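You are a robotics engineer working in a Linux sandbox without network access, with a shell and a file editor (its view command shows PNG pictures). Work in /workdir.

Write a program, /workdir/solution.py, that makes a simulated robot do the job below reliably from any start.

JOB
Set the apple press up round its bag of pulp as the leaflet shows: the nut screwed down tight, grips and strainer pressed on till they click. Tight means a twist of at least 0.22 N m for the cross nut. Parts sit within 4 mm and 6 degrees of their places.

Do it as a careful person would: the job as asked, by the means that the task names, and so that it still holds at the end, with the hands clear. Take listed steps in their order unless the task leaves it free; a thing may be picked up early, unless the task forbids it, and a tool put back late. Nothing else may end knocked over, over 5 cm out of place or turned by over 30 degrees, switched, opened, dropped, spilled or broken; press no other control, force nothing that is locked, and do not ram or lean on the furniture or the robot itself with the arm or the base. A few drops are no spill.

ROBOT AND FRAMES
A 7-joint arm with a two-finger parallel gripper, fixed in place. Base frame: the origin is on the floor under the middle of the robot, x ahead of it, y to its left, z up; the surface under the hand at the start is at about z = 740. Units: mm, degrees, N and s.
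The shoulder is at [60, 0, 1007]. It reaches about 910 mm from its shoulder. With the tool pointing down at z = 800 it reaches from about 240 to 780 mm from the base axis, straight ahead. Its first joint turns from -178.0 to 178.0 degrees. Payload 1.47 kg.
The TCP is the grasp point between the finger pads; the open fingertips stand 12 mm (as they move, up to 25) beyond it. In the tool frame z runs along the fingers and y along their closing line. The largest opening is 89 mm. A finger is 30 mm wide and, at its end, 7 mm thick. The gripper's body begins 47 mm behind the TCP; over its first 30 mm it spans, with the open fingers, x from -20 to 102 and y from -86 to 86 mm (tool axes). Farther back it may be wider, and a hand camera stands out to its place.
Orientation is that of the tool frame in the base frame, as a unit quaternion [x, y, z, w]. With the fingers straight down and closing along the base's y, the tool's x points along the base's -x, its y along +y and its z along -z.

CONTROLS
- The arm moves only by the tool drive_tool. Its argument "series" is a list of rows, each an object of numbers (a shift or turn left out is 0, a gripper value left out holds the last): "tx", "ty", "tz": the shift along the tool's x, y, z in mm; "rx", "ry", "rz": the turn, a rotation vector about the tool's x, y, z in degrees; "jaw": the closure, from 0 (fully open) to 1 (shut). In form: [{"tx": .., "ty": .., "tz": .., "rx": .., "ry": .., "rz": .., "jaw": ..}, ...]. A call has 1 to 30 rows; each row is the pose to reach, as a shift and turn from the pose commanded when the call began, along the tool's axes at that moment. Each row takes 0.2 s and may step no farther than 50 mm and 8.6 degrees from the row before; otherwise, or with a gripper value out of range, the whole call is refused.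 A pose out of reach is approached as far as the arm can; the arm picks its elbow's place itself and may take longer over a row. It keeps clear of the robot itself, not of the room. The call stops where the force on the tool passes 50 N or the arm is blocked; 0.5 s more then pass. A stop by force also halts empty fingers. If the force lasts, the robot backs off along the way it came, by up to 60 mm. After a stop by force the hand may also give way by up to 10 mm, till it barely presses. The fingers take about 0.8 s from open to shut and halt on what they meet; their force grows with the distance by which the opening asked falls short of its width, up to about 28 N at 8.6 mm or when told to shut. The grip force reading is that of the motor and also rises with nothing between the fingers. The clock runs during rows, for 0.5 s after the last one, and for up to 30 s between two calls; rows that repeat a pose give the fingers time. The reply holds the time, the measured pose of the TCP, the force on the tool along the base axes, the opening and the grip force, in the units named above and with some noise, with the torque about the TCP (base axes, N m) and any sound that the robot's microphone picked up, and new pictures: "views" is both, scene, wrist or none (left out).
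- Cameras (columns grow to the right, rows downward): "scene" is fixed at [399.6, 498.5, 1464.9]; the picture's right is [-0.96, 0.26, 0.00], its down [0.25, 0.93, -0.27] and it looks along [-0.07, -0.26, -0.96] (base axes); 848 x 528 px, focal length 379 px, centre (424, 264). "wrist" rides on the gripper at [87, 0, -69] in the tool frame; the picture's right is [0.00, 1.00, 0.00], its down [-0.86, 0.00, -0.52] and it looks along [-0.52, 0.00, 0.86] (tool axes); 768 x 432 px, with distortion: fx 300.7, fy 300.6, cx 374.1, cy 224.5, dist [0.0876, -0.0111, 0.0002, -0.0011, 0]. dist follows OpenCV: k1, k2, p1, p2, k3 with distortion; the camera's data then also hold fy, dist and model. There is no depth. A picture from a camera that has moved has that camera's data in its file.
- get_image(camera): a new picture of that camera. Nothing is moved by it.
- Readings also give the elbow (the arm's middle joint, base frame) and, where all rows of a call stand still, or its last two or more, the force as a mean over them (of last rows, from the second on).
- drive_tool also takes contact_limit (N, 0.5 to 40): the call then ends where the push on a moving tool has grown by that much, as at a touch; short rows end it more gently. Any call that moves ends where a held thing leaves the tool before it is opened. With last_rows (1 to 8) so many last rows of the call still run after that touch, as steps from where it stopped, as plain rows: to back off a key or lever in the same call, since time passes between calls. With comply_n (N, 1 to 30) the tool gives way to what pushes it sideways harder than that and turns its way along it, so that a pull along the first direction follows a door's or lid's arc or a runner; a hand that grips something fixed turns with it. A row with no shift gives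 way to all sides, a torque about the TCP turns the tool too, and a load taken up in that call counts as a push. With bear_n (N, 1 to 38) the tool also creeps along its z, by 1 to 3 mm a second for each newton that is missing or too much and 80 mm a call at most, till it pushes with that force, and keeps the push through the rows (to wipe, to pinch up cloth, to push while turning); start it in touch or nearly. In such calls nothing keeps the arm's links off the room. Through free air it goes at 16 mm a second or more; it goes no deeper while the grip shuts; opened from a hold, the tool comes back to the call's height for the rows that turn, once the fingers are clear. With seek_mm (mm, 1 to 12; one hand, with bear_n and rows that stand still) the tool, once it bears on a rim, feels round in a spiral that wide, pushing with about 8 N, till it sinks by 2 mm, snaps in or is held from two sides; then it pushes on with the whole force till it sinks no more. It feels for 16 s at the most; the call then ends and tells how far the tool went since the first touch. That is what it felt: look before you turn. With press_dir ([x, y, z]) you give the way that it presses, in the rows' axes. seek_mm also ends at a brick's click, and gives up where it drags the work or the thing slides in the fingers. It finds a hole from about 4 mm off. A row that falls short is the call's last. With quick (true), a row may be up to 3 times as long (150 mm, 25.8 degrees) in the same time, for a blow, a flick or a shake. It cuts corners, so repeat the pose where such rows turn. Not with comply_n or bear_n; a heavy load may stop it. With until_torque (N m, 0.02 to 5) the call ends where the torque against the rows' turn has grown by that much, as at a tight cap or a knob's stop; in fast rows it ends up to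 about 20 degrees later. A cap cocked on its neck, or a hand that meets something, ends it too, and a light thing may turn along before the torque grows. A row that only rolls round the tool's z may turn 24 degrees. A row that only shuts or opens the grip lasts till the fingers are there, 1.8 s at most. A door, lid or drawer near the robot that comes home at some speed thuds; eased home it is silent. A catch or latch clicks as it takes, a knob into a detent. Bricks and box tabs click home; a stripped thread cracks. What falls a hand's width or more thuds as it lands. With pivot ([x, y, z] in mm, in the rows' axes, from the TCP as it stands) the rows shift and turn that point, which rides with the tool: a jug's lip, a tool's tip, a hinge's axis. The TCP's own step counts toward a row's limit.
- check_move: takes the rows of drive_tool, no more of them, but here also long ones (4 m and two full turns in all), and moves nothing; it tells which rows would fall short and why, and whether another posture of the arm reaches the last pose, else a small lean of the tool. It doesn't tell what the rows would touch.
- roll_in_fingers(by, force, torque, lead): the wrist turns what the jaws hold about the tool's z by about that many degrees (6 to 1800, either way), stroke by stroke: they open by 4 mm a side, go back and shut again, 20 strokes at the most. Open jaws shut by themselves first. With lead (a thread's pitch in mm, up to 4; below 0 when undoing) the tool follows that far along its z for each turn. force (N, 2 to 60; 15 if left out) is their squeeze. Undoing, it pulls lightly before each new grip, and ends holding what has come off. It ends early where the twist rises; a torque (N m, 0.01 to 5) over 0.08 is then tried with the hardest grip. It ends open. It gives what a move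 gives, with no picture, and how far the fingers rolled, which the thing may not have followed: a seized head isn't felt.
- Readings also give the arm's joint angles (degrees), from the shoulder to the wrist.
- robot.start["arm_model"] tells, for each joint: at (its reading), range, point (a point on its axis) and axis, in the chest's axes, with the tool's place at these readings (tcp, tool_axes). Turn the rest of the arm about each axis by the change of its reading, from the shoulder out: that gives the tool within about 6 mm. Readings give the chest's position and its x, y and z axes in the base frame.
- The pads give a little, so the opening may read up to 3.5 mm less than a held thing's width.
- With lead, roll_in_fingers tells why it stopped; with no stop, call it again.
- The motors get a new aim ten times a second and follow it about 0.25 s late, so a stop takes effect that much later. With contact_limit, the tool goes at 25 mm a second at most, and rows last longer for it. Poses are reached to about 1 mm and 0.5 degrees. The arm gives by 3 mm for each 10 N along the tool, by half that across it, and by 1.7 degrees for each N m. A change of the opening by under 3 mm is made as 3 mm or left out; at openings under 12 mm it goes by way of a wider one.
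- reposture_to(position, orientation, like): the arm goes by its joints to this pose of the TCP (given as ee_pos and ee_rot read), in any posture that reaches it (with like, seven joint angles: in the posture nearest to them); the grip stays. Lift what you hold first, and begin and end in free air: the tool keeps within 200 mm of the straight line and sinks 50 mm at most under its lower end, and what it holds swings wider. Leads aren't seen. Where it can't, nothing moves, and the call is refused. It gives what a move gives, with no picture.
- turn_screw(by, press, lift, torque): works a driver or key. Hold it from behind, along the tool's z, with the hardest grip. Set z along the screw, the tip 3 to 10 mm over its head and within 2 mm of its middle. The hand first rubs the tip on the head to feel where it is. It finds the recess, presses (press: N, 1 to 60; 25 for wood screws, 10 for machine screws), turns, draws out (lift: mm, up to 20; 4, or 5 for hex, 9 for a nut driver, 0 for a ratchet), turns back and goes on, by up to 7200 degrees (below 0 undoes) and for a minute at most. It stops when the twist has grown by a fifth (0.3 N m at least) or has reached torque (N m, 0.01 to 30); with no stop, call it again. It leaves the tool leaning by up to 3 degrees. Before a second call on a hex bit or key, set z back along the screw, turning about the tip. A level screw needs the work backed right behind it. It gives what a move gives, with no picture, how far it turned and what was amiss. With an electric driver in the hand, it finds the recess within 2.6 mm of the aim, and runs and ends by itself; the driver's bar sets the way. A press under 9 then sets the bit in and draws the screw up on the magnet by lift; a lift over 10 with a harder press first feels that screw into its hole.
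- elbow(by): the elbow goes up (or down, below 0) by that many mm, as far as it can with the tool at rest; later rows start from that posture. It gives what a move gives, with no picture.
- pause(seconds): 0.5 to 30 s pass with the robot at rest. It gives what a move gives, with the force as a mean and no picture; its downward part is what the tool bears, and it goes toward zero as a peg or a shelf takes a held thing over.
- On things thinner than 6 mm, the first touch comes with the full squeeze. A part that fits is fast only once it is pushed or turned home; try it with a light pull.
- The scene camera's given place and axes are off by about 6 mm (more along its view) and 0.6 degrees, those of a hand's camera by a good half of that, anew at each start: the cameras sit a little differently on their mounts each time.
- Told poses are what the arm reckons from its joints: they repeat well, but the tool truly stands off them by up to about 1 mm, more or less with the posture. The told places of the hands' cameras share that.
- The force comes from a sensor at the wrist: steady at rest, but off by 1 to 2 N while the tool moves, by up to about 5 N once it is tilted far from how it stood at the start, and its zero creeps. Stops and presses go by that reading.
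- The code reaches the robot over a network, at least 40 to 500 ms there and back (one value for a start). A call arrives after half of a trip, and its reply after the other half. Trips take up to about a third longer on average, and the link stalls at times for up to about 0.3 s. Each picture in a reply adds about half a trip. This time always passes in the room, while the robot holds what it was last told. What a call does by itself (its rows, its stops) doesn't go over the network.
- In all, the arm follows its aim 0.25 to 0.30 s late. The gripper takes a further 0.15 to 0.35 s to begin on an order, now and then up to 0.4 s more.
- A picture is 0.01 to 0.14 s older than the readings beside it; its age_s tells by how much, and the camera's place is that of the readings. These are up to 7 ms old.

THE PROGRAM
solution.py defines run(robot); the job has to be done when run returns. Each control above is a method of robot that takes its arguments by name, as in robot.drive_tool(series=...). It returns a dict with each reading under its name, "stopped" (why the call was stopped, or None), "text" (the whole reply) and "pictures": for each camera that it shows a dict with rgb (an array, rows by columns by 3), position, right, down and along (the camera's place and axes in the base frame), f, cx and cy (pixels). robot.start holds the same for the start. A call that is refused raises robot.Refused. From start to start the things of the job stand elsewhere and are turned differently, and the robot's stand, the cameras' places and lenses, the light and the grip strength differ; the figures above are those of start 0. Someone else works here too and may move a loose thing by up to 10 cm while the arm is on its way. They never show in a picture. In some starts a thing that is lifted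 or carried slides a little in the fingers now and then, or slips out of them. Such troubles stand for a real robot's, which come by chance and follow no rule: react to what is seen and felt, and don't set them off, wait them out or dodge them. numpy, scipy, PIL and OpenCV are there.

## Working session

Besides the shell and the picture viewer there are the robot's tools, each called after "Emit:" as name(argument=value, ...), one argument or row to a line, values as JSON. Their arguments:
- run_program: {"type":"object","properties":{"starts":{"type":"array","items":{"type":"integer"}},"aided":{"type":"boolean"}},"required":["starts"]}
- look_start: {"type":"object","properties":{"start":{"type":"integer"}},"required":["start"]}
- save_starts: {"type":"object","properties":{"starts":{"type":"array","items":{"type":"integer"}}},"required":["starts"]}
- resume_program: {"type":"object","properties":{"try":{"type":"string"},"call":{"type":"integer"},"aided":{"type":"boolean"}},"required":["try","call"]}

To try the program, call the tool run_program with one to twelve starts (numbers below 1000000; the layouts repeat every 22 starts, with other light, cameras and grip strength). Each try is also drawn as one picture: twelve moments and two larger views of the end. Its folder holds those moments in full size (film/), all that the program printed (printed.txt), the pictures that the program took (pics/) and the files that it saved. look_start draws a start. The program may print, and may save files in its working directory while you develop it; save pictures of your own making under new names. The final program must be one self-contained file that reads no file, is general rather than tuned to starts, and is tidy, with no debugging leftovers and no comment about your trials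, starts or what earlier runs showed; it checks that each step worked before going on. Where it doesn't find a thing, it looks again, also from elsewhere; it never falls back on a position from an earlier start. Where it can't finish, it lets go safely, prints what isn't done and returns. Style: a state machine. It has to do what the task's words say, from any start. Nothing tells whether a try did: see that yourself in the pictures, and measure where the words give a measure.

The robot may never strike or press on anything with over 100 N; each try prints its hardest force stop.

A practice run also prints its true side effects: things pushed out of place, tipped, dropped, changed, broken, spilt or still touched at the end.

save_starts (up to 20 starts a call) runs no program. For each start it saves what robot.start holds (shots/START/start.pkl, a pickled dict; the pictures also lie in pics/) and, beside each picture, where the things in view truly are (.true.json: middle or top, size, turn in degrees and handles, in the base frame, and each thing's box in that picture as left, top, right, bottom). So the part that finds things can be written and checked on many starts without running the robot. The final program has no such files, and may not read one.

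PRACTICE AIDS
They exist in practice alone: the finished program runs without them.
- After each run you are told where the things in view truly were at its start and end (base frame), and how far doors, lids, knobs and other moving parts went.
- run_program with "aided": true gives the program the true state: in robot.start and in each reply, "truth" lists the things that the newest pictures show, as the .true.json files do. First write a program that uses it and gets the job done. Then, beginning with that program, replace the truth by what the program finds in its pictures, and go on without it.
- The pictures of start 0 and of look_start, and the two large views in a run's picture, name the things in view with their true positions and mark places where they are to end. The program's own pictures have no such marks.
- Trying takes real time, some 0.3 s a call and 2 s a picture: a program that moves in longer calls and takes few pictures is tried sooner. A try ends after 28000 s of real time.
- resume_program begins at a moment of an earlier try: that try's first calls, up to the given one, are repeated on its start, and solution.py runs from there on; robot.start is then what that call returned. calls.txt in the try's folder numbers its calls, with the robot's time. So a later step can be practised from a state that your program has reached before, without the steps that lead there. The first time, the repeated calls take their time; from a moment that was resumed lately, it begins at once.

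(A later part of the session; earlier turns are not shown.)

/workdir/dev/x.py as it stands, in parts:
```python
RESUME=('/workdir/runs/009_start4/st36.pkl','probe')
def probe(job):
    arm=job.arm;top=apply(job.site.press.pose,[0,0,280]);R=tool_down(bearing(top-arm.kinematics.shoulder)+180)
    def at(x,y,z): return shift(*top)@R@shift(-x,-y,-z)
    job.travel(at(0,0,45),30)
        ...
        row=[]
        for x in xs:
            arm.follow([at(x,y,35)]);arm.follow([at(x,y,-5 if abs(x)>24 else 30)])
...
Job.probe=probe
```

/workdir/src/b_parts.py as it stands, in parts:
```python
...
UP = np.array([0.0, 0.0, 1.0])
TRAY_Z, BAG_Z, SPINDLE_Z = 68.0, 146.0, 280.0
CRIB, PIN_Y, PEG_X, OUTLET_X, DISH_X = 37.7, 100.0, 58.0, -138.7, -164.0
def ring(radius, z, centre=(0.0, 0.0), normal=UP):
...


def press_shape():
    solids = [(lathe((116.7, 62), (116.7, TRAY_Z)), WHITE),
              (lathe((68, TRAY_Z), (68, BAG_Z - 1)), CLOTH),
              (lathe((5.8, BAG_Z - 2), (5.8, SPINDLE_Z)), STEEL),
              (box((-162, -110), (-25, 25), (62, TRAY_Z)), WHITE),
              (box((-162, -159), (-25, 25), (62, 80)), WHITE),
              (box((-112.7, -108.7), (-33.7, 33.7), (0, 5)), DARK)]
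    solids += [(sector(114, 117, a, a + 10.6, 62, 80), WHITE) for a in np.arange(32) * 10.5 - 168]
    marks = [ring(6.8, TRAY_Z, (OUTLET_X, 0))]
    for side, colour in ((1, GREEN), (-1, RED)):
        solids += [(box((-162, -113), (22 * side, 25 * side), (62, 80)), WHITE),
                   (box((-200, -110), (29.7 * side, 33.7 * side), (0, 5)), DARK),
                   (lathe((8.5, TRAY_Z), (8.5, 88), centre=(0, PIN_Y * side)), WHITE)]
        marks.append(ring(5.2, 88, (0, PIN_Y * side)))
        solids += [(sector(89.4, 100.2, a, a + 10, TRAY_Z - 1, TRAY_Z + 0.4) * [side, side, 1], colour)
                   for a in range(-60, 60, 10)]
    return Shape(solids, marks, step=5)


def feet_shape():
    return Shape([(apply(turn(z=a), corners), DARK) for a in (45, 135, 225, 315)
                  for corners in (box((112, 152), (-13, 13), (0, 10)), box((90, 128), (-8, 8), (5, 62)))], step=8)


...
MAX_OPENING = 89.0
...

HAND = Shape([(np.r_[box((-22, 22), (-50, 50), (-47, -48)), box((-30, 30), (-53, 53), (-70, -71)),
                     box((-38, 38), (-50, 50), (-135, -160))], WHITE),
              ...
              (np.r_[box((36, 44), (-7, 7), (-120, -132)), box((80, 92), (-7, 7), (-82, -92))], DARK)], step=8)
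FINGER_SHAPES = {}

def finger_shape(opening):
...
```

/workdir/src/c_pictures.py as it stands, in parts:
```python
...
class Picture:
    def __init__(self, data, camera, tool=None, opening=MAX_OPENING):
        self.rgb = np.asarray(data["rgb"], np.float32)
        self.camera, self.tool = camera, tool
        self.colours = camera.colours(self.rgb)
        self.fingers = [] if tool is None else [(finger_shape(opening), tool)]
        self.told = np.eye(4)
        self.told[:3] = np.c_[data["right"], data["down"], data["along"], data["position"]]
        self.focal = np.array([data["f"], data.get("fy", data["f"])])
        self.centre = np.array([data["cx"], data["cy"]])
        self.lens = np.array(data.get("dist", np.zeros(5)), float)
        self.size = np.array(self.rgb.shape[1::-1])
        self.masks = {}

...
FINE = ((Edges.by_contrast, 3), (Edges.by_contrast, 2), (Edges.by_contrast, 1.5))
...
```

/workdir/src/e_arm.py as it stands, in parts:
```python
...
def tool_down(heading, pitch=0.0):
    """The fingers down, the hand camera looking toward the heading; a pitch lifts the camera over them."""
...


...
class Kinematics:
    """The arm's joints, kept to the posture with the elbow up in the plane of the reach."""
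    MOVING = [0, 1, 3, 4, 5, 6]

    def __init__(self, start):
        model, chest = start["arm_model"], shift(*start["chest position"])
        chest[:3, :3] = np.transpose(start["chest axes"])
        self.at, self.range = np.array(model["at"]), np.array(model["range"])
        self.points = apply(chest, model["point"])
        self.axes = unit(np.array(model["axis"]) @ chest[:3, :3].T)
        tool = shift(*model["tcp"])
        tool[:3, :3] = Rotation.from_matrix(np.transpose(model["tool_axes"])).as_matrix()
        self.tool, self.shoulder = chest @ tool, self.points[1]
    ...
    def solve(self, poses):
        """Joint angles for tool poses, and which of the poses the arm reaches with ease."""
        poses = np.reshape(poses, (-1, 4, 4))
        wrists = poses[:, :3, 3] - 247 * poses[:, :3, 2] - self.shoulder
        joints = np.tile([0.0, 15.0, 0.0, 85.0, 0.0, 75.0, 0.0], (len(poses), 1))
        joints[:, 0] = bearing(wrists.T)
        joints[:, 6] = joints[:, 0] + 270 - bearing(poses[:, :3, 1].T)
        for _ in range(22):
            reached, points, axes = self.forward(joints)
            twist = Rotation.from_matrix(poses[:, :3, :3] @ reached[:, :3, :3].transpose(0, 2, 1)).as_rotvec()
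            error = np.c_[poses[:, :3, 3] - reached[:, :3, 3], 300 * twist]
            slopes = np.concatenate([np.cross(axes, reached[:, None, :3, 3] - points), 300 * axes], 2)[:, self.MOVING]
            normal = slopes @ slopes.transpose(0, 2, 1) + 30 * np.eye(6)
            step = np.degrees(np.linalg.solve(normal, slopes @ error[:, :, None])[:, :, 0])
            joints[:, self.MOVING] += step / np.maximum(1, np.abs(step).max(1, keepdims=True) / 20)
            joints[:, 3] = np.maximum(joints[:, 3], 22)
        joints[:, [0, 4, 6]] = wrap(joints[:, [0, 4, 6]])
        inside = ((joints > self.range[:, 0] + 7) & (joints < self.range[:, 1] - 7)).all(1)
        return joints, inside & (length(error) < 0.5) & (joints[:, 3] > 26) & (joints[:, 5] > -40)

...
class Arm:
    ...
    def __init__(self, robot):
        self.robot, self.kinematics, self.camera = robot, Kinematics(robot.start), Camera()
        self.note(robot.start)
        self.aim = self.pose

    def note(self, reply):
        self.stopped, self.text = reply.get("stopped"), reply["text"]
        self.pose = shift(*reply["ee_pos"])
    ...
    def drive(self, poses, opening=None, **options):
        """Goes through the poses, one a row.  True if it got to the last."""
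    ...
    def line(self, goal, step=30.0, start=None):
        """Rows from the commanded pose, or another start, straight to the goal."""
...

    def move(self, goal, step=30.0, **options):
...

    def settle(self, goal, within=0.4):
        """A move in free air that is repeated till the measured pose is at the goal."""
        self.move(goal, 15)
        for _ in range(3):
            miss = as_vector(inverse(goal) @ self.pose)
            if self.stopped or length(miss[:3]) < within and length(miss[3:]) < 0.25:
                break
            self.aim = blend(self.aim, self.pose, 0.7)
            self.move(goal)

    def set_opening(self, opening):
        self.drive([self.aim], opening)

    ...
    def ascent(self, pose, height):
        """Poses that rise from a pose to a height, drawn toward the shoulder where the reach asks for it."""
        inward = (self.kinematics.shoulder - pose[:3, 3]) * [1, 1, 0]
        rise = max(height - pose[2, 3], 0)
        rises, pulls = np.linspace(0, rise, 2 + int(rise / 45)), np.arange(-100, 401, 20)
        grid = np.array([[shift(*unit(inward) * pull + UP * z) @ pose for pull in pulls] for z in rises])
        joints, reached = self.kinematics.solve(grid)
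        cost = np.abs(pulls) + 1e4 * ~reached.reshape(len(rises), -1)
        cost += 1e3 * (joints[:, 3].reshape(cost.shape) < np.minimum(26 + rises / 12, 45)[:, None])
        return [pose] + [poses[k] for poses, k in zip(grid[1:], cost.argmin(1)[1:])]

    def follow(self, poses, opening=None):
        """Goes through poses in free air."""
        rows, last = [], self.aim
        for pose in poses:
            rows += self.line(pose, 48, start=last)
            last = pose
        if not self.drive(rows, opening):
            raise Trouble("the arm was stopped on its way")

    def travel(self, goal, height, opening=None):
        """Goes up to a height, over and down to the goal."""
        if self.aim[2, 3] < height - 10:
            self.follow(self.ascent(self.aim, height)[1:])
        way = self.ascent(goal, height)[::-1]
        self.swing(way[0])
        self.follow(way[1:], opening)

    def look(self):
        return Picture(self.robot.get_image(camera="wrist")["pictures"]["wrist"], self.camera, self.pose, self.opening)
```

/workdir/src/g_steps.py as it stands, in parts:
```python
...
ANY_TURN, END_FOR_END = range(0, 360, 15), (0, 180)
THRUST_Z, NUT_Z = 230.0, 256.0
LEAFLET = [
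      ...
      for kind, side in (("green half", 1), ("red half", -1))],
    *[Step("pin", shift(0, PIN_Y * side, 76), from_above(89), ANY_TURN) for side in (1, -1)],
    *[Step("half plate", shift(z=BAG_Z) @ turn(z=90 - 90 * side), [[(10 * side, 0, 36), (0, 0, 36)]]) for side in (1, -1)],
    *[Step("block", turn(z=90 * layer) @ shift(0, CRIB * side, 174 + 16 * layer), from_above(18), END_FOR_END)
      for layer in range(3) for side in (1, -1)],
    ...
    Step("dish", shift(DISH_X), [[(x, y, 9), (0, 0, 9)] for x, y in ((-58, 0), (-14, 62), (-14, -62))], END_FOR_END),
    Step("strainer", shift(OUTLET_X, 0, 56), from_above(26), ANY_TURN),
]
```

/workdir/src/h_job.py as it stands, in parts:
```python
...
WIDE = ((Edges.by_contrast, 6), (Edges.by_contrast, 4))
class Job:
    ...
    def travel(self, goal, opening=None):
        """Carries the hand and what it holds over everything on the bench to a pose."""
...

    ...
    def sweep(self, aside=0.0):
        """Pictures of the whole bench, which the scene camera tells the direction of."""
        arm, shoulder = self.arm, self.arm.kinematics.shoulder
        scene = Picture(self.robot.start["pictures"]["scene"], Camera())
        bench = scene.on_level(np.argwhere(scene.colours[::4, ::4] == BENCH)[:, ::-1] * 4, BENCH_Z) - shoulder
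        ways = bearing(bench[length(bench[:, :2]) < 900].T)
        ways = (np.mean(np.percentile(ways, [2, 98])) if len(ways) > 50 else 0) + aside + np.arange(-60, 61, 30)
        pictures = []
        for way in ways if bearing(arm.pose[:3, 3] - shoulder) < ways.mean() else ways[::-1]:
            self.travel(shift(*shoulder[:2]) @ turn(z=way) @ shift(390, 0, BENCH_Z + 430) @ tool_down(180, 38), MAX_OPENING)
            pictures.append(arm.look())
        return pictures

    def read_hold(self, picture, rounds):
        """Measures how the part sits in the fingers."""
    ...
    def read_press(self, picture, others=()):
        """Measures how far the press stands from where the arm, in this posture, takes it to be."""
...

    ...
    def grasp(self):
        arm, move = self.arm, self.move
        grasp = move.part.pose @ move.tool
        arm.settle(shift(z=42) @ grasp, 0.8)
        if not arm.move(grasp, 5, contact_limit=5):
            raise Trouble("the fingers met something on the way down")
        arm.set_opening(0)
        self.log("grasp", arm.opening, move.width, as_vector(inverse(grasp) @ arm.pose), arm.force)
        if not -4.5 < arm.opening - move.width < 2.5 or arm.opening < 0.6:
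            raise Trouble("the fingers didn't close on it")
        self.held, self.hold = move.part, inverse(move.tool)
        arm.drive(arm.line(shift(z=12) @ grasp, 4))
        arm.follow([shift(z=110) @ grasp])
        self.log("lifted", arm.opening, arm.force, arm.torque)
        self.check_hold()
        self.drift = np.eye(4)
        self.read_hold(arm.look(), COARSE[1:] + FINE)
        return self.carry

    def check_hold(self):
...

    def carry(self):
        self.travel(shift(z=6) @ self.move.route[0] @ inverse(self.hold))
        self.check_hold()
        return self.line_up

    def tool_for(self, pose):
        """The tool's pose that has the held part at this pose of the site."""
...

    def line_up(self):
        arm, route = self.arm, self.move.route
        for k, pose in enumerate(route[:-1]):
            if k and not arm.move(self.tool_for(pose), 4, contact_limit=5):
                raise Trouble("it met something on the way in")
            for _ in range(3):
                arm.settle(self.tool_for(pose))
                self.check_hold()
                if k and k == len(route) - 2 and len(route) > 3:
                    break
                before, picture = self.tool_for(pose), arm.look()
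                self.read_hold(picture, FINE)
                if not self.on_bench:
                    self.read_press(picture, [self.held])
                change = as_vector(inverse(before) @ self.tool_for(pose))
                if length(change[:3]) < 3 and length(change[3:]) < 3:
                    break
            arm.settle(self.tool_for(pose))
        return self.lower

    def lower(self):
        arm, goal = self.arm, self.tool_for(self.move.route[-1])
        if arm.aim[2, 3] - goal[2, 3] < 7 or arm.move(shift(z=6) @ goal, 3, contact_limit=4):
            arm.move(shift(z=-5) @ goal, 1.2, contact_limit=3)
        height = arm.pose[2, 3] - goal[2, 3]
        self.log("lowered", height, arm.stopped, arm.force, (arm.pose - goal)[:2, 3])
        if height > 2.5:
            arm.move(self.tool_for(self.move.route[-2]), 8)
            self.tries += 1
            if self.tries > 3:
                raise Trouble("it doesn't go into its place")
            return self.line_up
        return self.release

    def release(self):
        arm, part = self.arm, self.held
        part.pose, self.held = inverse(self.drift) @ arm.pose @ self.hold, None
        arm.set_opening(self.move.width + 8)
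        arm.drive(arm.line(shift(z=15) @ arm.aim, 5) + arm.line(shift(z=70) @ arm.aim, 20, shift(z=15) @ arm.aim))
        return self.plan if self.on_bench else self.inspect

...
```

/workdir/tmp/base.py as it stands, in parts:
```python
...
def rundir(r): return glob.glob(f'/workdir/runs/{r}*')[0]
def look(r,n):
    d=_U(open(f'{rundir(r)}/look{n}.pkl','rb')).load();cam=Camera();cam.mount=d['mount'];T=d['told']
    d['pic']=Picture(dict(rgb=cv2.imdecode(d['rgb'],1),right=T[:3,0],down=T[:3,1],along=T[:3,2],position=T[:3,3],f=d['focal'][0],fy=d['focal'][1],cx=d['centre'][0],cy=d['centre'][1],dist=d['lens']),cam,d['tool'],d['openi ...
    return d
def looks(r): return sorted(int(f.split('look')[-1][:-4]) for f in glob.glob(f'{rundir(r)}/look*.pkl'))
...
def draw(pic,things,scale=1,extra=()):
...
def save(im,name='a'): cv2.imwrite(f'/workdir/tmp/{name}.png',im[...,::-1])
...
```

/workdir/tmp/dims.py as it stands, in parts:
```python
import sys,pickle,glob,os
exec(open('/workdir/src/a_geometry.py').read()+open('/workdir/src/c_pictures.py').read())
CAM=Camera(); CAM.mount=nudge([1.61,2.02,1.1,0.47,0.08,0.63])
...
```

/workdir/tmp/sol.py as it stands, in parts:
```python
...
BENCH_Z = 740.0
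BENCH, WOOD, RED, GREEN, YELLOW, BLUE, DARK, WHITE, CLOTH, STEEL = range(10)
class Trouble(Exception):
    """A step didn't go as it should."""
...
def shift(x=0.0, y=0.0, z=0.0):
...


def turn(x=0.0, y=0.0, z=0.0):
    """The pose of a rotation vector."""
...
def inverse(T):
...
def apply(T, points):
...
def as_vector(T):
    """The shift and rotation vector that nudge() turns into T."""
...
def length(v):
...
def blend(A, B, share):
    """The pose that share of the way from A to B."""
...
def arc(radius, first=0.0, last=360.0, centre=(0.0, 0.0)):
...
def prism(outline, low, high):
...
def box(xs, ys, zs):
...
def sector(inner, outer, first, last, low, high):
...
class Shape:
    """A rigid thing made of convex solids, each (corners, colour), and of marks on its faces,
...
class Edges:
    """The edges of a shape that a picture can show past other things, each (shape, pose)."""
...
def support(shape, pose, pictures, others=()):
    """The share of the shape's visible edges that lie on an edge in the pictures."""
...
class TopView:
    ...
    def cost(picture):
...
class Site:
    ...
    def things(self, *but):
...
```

View /workdir/tmp/a.png

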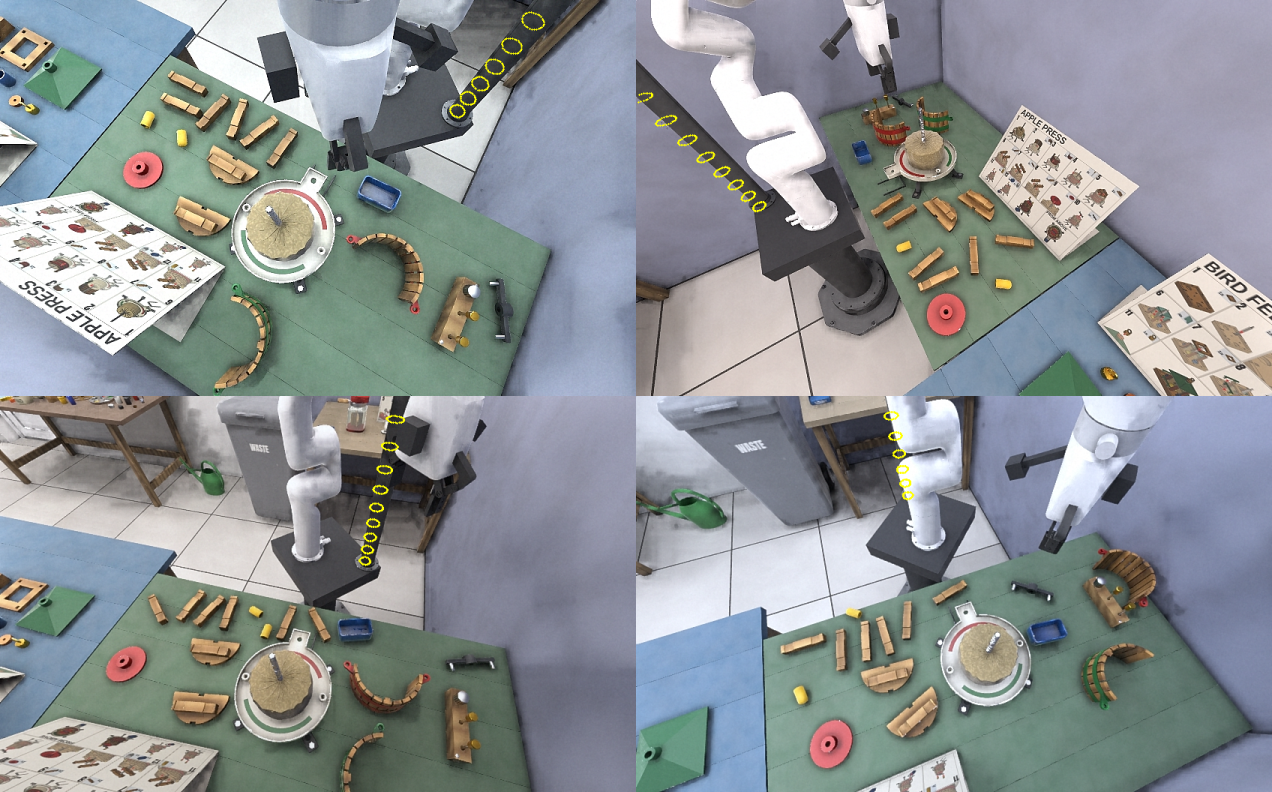

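```bash
cd /workdir/tmp; cat > t1.py <<'E'
from base import *
L=looks('009');ims=[]
for n in ([n for n in L if n>239][0],[n for n in L if n>276][0]):
    d=look('009',n);p=d['pic'];h=(d['held'].shape,d['tool']@d['hold']);o=d['site'].things(d['held'])
    print(n,support(*h,[p],o),support(*h,[p],[]),len(Edges(p,*h,o).points),len(Edges(p,*h,[]).points))
    ims.append(draw(p,[*d['site'].assembly,h],1))
save(np.hstack(ims))
E
python3 t1.py
```

```text
244 0.16976391659540183 0.16976391659540183 180 180
281 0.1582429594889225 0.1582429594889225 95 95
```

View /workdir/tmp/a.png

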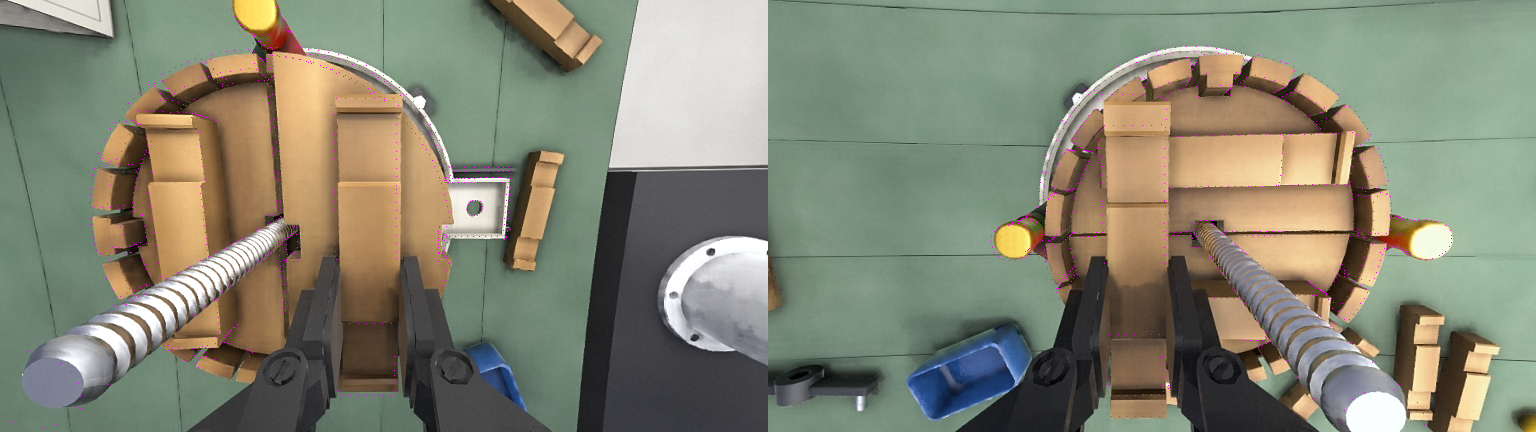

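```bash
cd /workdir && cat > tmp/ed.py <<'E'
def edit(p,*pairs):
    p='/workdir/'+p;s=open(p).read()
    for a,b in zip(pairs[::2],pairs[1::2]):
        assert s.count(a)==1,(p,a,s.count(a))
        s=s.replace(a,b)
    open(p,'w').write(s)
def between(p,a,b,new):
    p='/workdir/'+p;s=open(p).read();i=s.index(a);j=s.index(b,i+1) if b else len(s)
    open(p,'w').write(s[:i]+new+s[j:])
E
cd tmp; python3 - <<'E'
from ed import *
between('src/b_parts.py','def press_shape','def feet_shape','''def press_shape():
    tray, rim = (TRAY_Z - 6, TRAY_Z), (TRAY_Z - 6, TRAY_Z + 12)
    solids = [(prism(arc(116.7), *tray), WHITE),
              (prism(arc(68), TRAY_Z, BAG_Z - 2), CLOTH),
              (prism(arc(5.8), BAG_Z - 3, SPINDLE_Z), STEEL),
              (box((-162, -110), (-25, 25), tray), WHITE),
              (box((-162, -159), (-25, 25), rim), WHITE),
              (box((-112.7, -108.7), (-33.7, 33.7), (0, 6)), DARK)]
    solids += [(sector(114, 117, a, a + 10.6, *rim), WHITE) for a in np.arange(32) * 10.5 - 168]
    marks = [ring(6.8, TRAY_Z, (OUTLET_X, 0))]
    for side, colour in ((1, GREEN), (-1, RED)):
        solids += [(box((-162, -113), (22 * side, 25 * side), rim), WHITE),
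                   (box((-200, -110), (29.7 * side, 33.7 * side), (0, 6)), DARK),
                   (prism(arc(8.5, centre=(0, PIN_Y * side)), TRAY_Z, TRAY_Z + 20), WHITE)]
        marks.append(ring(5.2, TRAY_Z + 20, (0, PIN_Y * side)))
        solids += [(sector(89.4, 100.2, a, a + 10, TRAY_Z - 1, TRAY_Z + 0.4) * [side, side, 1], colour)
                   for a in range(-60, 60, 10)]
    return Shape(solids, marks, step=5)


''')
edit('src/b_parts.py',"68.0, 146.0, 280.0","70.0, 150.0, 282.0","(5, 62)","(5, 64)")
between('src/b_parts.py','HAND = Shape','FINGER_SHAPES = {}','''HAND = Shape([(np.r_[box((-20, 30), (-48, 48), (-47,)), box((-25, 31), (-52, 52), (-75, -100)),
                     box((-38, 38), (-50, 50), (-135, -160))], WHITE),
              (box((-39, 39), (-54, 39), (-160, -205)), WHITE),
              (box((-59, -24), (-26, 26), (-82, -124)), DARK),
              (apply(shift(93, 0, -79) @ turn(y=-31), box((-15, 15), (-15, 15), (-14, 8))), DARK),
              (np.r_[box((36, 44), (-7, 7), (-120, -132)), box((80, 92), (-7, 7), (-82, -92))], DARK)], step=8)
''')
edit('src/g_steps.py',"230.0, 256.0","234.0, 260.0","PIN_Y * side, 76)","PIN_Y * side, 77.5)","174 + 16","178 + 16","OUTLET_X, 0, 56","OUTLET_X, 0, 58",
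  "(10 * side, 0, 36), (0, 0, 36)","(10 * side, 0, 33), (0, 0, 33)")
edit('src/e_arm.py','''    MOVING = [0, 1, 3, 4, 5, 6]
''','''    MOVING = [0, 1, 3, 4, 5, 6]
    MAST = np.array([-110.0, 160.0])
''','''        return joints, inside &''','''        inside &= length(points[:, [3, 5], :2] - self.MAST).min(1) > 130
        return joints, inside &''',
'''        self.aim = self.pose

    def note''','''        self.aim = self.pose
        self.camera_at = inverse(self.pose) @ Picture(robot.start["pictures"]["wrist"], self.camera).told

    def note''',
'''        rises, pulls = np.linspace(0, rise, 2 + int(rise / 45)), np.arange(-100, 401, 20)''','''        rises, pulls = np.r_[np.linspace(0, rise, 2 + int(rise / 45)), rise], np.arange(-240, 401, 20)''',
'''        return [pose] + [poses''','''        cost[-1] += 1e3 * (joints[-len(pulls):, 1] < -26)
        return [pose] + [poses''',
'''        for pose in poses:
            rows += self.line(pose, 48, start=last)
            last = pose
        if not self.drive(rows, opening):''','''        for pose in poses:
            if np.abs(pose - last).max() > 0.01:
                rows += self.line(pose, 48, start=last)
            last = pose
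        if not self.drive(rows + [last], opening):''',
'''        if self.aim[2, 3] < height - 10:
            self.follow(self.ascent(self.aim, height)[1:])
''','''        if self.aim[2, 3] < height - 10:
            self.follow(self.ascent(self.aim, height))
''',"self.follow(way[1:], opening)","self.follow(way, opening)")
between('src/e_arm.py','    def settle','    def set_opening','''    def settle(self, goal, within=0.4):
        """A move in free air that is repeated till the measured pose is at the goal."""
        self.drive(self.line(goal, 15) + [goal])
        for _ in range(2):
            miss = as_vector(inverse(goal) @ self.pose)
            if self.stopped or length(miss[:3]) < within and length(miss[3:]) < within:
                break
            self.aim = blend(self.aim, self.pose, 0.8)
            self.drive(self.line(goal) + [goal])

''')
between('src/e_arm.py','    def look',None,'''    def look(self):
        picture = Picture(self.robot.get_image(camera="wrist")["pictures"]["wrist"], self.camera)
        picture.told[:3, :3] = Rotation.from_matrix(picture.told[:3, :3]).as_matrix()
        self.pose = picture.told @ inverse(self.camera_at)
        picture.fingers = [(finger_shape(self.opening), self.pose)]
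        return picture
''')
edit('src/e_arm.py',"        picture.told[:3, :3] = Rotation.from_matrix(picture.told[:3, :3]).as_matrix()\n","")
edit('src/c_pictures.py','''data, camera, tool=None, opening=MAX_OPENING):''','''data, camera):''','''        self.camera, self.tool = camera, tool
''','''        self.camera, self.fingers = camera, []
''','''        self.fingers = [] if tool is None else [(finger_shape(opening), tool)]
        self.told = np.eye(4)
        self.told[:3] = np.c_[data["right"], data["down"], data["along"], data["position"]]
''','''        self.told = shift(*data["position"])
        self.told[:3, :3] = Rotation.from_matrix(np.c_[data["right"], data["down"], data["along"]]).as_matrix()
''')
edit('tmp/base.py',",cam,d['tool'],d['opening'])",",cam);d['pic'].fingers=[(finger_shape(d['opening']),d['tool'])]")
edit('src/h_job.py',"shift(390, 0, BENCH_Z + 430) @ tool_down(180, 38)","shift(470, 0, BENCH_Z + 420) @ tool_down(180, 32)")
between('src/h_job.py','    def line_up','    def lower','''    def line_up(self):
        arm, route = self.arm, self.move.route
        for k, pose in enumerate(route[:-1]):
            if k and not arm.move(self.tool_for(pose), 5, contact_limit=5):
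                raise Trouble("it met something on the way in")
            for _ in range(3 if k == 0 or pose[2, 3] < route[k - 1][2, 3] - 1 else 0):
                before, picture = self.tool_for(pose), arm.look()
                self.read_hold(picture, WIDE + FINE)
                if not self.on_bench:
                    self.read_press(picture, [self.held])
                change = as_vector(inverse(before) @ self.tool_for(pose))
                arm.settle(self.tool_for(pose))
                self.check_hold()
                if length(change[:3]) < 3 and length(change[3:]) < 3:
                    break
        return self.lower

''')
edit('src/h_job.py',"self.travel(shift(z=6) @ self.move.route[0] @ inverse(self.hold))","self.travel(shift(z=4) @ self.move.route[0] @ inverse(self.hold))",
"""        arm.drive(arm.line(shift(z=12) @ grasp, 4))
        arm.follow([shift(z=110) @ grasp])""","""        arm.follow([shift(z=rise) @ grasp for rise in (3, 8, 16, 30, 50, 80, 110)])""",
"""        arm.drive(arm.line(shift(z=15) @ arm.aim, 5) + arm.line(shift(z=70) @ arm.aim, 20, shift(z=15) @ arm.aim))""",
"""        arm.follow([shift(z=rise) @ arm.aim for rise in (3, 8, 16, 30, 50, 70)])""")
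E
cd ..; echo "STOP=lambda job,name: job.steps[0].kind=='nut' and name=='carry' and not job.on_bench" > dev/x.py; ./build.sh dev/dbg.py dev/x.py
```

```text
1523 solution.py
```

Emit:
run_program(
  starts=[4,10],
)

```text
start 4: the program ran to its end; ended at 807 s after 403 calls; force stops 0; side effects: press nut is still touched; picture: runs/011_start4/film.png
truly, at the start (base frame, mm): half plate middle [440.0, -324.0, 758.0], turned -90.0 degrees; half plate middle [566.0, -327.0, 758.0], turned -86.0 degrees; press block middle [269.0, -90.0, 752.0], turned -98.0 degrees; press block middle [286.0, -270.0, 752.0], turned -36.0 degrees; press block middle [308.0, -360.0, 752.0], turned 2.0 degrees; press block middle [279.0, -408.0, 752.0], turned -4.0 degrees; press block middle [364.0, -482.0, 752.0], turned 33.0 degrees; press block middle [324.0, -611.0, 752.0], turned -68.0 degrees; thrust plate middle [509.0, -507.0, 753.0], turned -91.0 degrees; blue juice dish middle [304.0, 116.0, 762.0], turned 22.0 degrees; green basket half middle [662.0, 141.0, 792.0], turned -161.0 degrees; red basket half middle [435.0, 141.0, 792.0], turned 88.0 degrees; basket pin middle [449.0, 333.0, 795.0], turned -90.0 degrees; basket pin middle [504.0, 333.0, 795.0], turned -90.0 degrees; cross nut middle [280.0, 297.0, 755.0], turned -94.0 degrees; outlet strainer middle [395.0, 333.0, 791.0], turned -90.0 degrees
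truly, at the end (base frame, mm): half plate middle [522.0, -102.0, 908.0], turned -90.0 degrees; half plate middle [447.0, -102.0, 908.0], turned 90.0 degrees; press block middle [486.0, -63.0, 962.0], turned 0.0 degrees; press block middle [485.0, -139.0, 962.0], turned 0.0 degrees; press block middle [447.0, -102.0, 946.0], turned -90.0 degrees; press block middle [523.0, -102.0, 946.0], turned -90.0 degrees; press block middle [485.0, -140.0, 930.0], turned 180.0 degrees; press block middle [485.0, -64.0, 930.0], turned 0.0 degrees; thrust plate middle [484.0, -101.0, 987.0], turned -52.0 degrees; blue juice dish middle [304.0, 116.0, 762.0], turned 22.0 degrees; green basket half middle [523.0, -102.0, 862.0], turned -90.0 degrees; red basket half middle [447.0, -102.0, 862.0], turned 90.0 degrees; basket pin middle [485.0, -200.0, 868.0], turned 136.0 degrees; basket pin middle [485.0, -2.0, 868.0], turned -29.0 degrees; cross nut middle [435.0, 91.0, 868.0], turned -105.0 degrees; outlet strainer middle [395.0, 333.0, 791.0], turned -90.0 degrees
nut: it doesn't go into its place

start 10: the program ran to its end; ended at 510 s after 261 calls; force stops 0; side effects: press block is still touched; picture: runs/011_start10/film.png
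truly, at the start (base frame, mm): half plate middle [514.0, 229.0, 758.0], turned -37.0 degrees; half plate middle [594.0, 361.0, 758.0], turned -35.0 degrees; press block middle [196.0, 311.0, 752.0], turned -95.0 degrees; press block middle [280.0, 253.0, 752.0], turned 42.0 degrees; press block middle [425.0, 125.0, 752.0], turned 52.0 degrees; press block middle [476.0, 85.0, 752.0], turned 28.0 degrees; press block middle [622.0, -9.0, 752.0], turned -84.0 degrees; press block middle [522.0, 36.0, 752.0], turned -144.0 degrees; thrust plate middle [738.0, 133.0, 753.0], turned -98.0 degrees; blue juice dish middle [113.0, 388.0, 762.0], turned 64.0 degrees; green basket half middle [317.0, 699.0, 792.0], turned -125.0 degrees; red basket half middle [163.0, 575.0, 792.0], turned -41.0 degrees; basket pin middle [46.0, 730.0, 795.0], turned -45.0 degrees; basket pin middle [85.0, 769.0, 795.0], turned -45.0 degrees; cross nut middle [-114.0, 642.0, 755.0], turned 152.0 degrees; outlet strainer middle [9.0, 692.0, 791.0], turned -45.0 degrees
truly, at the end (base frame, mm): half plate middle [406.0, 474.0, 908.0], turned -45.0 degrees; half plate middle [353.0, 421.0, 908.0], turned 135.0 degrees; press block middle [196.0, 311.0, 752.0], turned -95.0 degrees; press block middle [280.0, 253.0, 752.0], turned 42.0 degrees; press block middle [425.0, 125.0, 752.0], turned 52.0 degrees; press block middle [352.0, 421.0, 962.0], turned 135.0 degrees; press block middle [352.0, 474.0, 930.0], turned 45.0 degrees; press block middle [406.0, 421.0, 930.0], turned -135.0 degrees; thrust plate middle [738.0, 133.0, 753.0], turned -98.0 degrees; blue juice dish middle [113.0, 388.0, 762.0], turned 64.0 degrees; green basket half middle [406.0, 475.0, 862.0], turned -45.0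 degrees; red basket half middle [353.0, 421.0, 862.0], turned 135.0 degrees; basket pin middle [309.0, 518.0, 868.0], turned 16.0 degrees; basket pin middle [450.0, 378.0, 868.0], turned 0.0 degrees; cross nut middle [-114.0, 642.0, 755.0], turned 152.0 degrees; outlet strainer middle [9.0, 692.0, 791.0], turned -45.0 degrees
block: it doesn't go into its place
```

```bash
cd /workdir; ls; ls -la runs | tail -20; wc -l src/*.py dev/*.py; cat build.sh; cat dev/dbg.py; cat dev/x.py
```

```text
__pycache__
build.sh
dev
pics
runs
shots
solution.py
src
start0
tmp
total 68
drwxr-xr-x 17 agent agent 4096 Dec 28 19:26 .
drwxr-xr-x 10 agent agent 4096 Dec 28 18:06 ..
drwxr-xr-x  3 agent agent 4096 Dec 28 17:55 002_start1
drwxr-xr-x  2 agent agent 4096 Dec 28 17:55 004_start4
drwxr-xr-x  2 agent agent 4096 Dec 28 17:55 005_start4
drwxr-xr-x  2 agent agent 4096 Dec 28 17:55 006_start4
drwxr-xr-x  4 agent agent 4096 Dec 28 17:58 007_start0
drwxr-xr-x  4 agent agent 4096 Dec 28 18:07 008_start19
drwxr-xr-x  4 agent agent 4096 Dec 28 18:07 008_start3
drwxr-xr-x  4 agent agent 4096 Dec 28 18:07 008_start35
drwxr-xr-x  4 agent agent 4096 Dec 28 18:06 008_start5
drwxr-xr-x  4 agent agent 4096 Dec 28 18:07 008_start7
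drwxr-xr-x  4 agent agent 4096 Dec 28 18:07 008_start8
drwxr-xr-x  4 agent agent 4096 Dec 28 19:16 009_start4
drwxr-xr-x  4 agent agent 4096 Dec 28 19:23 010_start4
drwxr-xr-x  4 agent agent 4096 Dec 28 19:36 011_start10
drwxr-xr-x  4 agent agent 4096 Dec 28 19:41 011_start4
  170 src/a_geometry.py
  179 src/b_parts.py
  241 src/c_pictures.py
  172 src/d_finding.py
  199 src/e_arm.py
  198 src/f_planning.py
   34 src/g_steps.py
  252 src/h_job.py
   77 dev/dbg.py
   12 dev/e1.py
   18 dev/e2.py
   18 dev/e3.py
   23 dev/e4.py
   24 dev/e5.py
   43 dev/lib0.py
    1 dev/x.py
 1661 total
#!/bin/sh
cd /workdir; cat src/[a-z]_*.py "$@" > solution.py; python3 -m py_compile solution.py && wc -l solution.py


# ================= dev only
import pickle, os, time
def _fmt(v):
    if isinstance(v,(float,np.floating)): return '%.2f'%v
    if isinstance(v,np.ndarray): return '['+' '.join('%.1f'%x if np.abs(v).max()>1.001 else '%.2f'%x for x in v.ravel())+']'
    return str(v)
LOG=[];SHOTS=[];CALLS=[0]
def _out(s):
    with open('log.txt','a') as f: f.write(s+'\n')
def _log(self,*v): _out('   '+' '.join(_fmt(x) for x in v))
Job.log=_log
class Counting:
    def __init__(s,robot): s._r=robot;s.start=robot.start;s.Refused=robot.Refused;s.clock=0
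    def __getattr__(s,name):
        f=getattr(s._r,name)
        def g(**k):
            CALLS[0]+=1
            try: r=f(**k)
            except s.Refused as e: _out(f'      REFUSED {name} {e}');raise
            s.clock=r.get('clock',s.clock)
            t=r['text']
            for key in r:
                if key not in KNOWN and not key.startswith('stopped') and r[key]: _out(f'      {name}.{key}: {str(r[key])[:300]}')
            if r.get('stopped') and 'contact_limit' not in k: _out(f'      STOP {name}: '+r['stopped'])
            return r
        return g
KNOWN={"joints allow a turn about the tool's z of",'mean force','stopped','text','taken','truth','pictures','clock','ee_pos','ee_rot','wrist_force','torque','width','grasp_force','joint angles','elbow','chest position','chest axes'}
def _state(job):
    ids={id(v):k for k,v in SHAPES.items()}
    d={k:v for k,v in job.__dict__.items() if k not in('robot','arm','planner','steps')}
    return dict(d=d,left=len(job.steps),camera=job.arm.camera,aim=job.arm.aim,calls=CALLS[0])
class _P(pickle.Pickler):
    def persistent_id(s,o):
        if isinstance(o,Shape):
            for k,v in SHAPES.items():
                if v is o: return k
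            if o is FEET: return 'feet'
        if isinstance(o,type) and o.__name__ in globals() and o.__module__==__name__: return 'class:'+o.__name__
class _U(pickle.Unpickler):
    def persistent_load(s,k): return globals()[k[6:]] if k.startswith('class:') else FEET if k=='feet' else SHAPES[k]
def _dump(o,name):
    with open(name,'wb') as f: _P(f,2).dump(o)
def _load(name): return _U(open(name,'rb')).load()
def _wrap_state(name):
    f=getattr(Job,name)
    def g(self):
        _out(f'{name} #{CALLS[0]} t{self.robot.clock:.0f} w{time.time()-T0:.0f}')
        if name in SAVE_AT and self.site:
            _dump(_state(self),f'st{CALLS[0]}.pkl')
            if STOP(self,name): return None
        try: return f(self)
        except Trouble as e: _out(f'   TROUBLE {e}');raise
    setattr(Job,name,g)
_look=Arm.look
def _look2(self):
    p=_look(self);j=JOB[0]
    if j.site:
        _dump(dict(told=p.told,mount=p.camera.mount,tool=self.pose,opening=self.opening,focal=p.focal,centre=p.centre,lens=p.lens,
               rgb=cv2.imencode('.png',p.rgb.astype(np.uint8))[1],site=j.site,held=j.held,hold=j.hold,move=j.move,drift=j.drift),f'look{CALLS[0]}.pkl')
    _out(f'      look {CALLS[0]}')
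    return p
Arm.look=_look2
JOB=[None];T0=time.time();SAVE_AT=('plan','screw','press_home','finish','carry')
STOP=lambda job,name:False
RESUME=None;EXTRA=None
def run(robot):
    job=JOB[0]=Job(Counting(robot))
    for n in STATES:
        if hasattr(Job,n): _wrap_state(n)
    if RESUME:
        s=_load(RESUME[0]);job.__dict__.update(s['d']);job.steps=list(LEAFLET[len(LEAFLET)-s['left']:]);job.arm.camera=s['camera'];job.arm.aim=s['aim'];CALLS[0]=s['calls']
        job.planner=Planner(job.site,job.arm.kinematics);job.survey=getattr(job,RESUME[1])
    job.run()
    if EXTRA: EXTRA(job)
STATES='survey plan search approach grasp carry line_up lower release inspect recover finish screw press_home wiggle set_aside give_up engage check_all'.split()
STOP=lambda job,name: job.steps[0].kind=='nut' and name=='carry' and not job.on_bench
```

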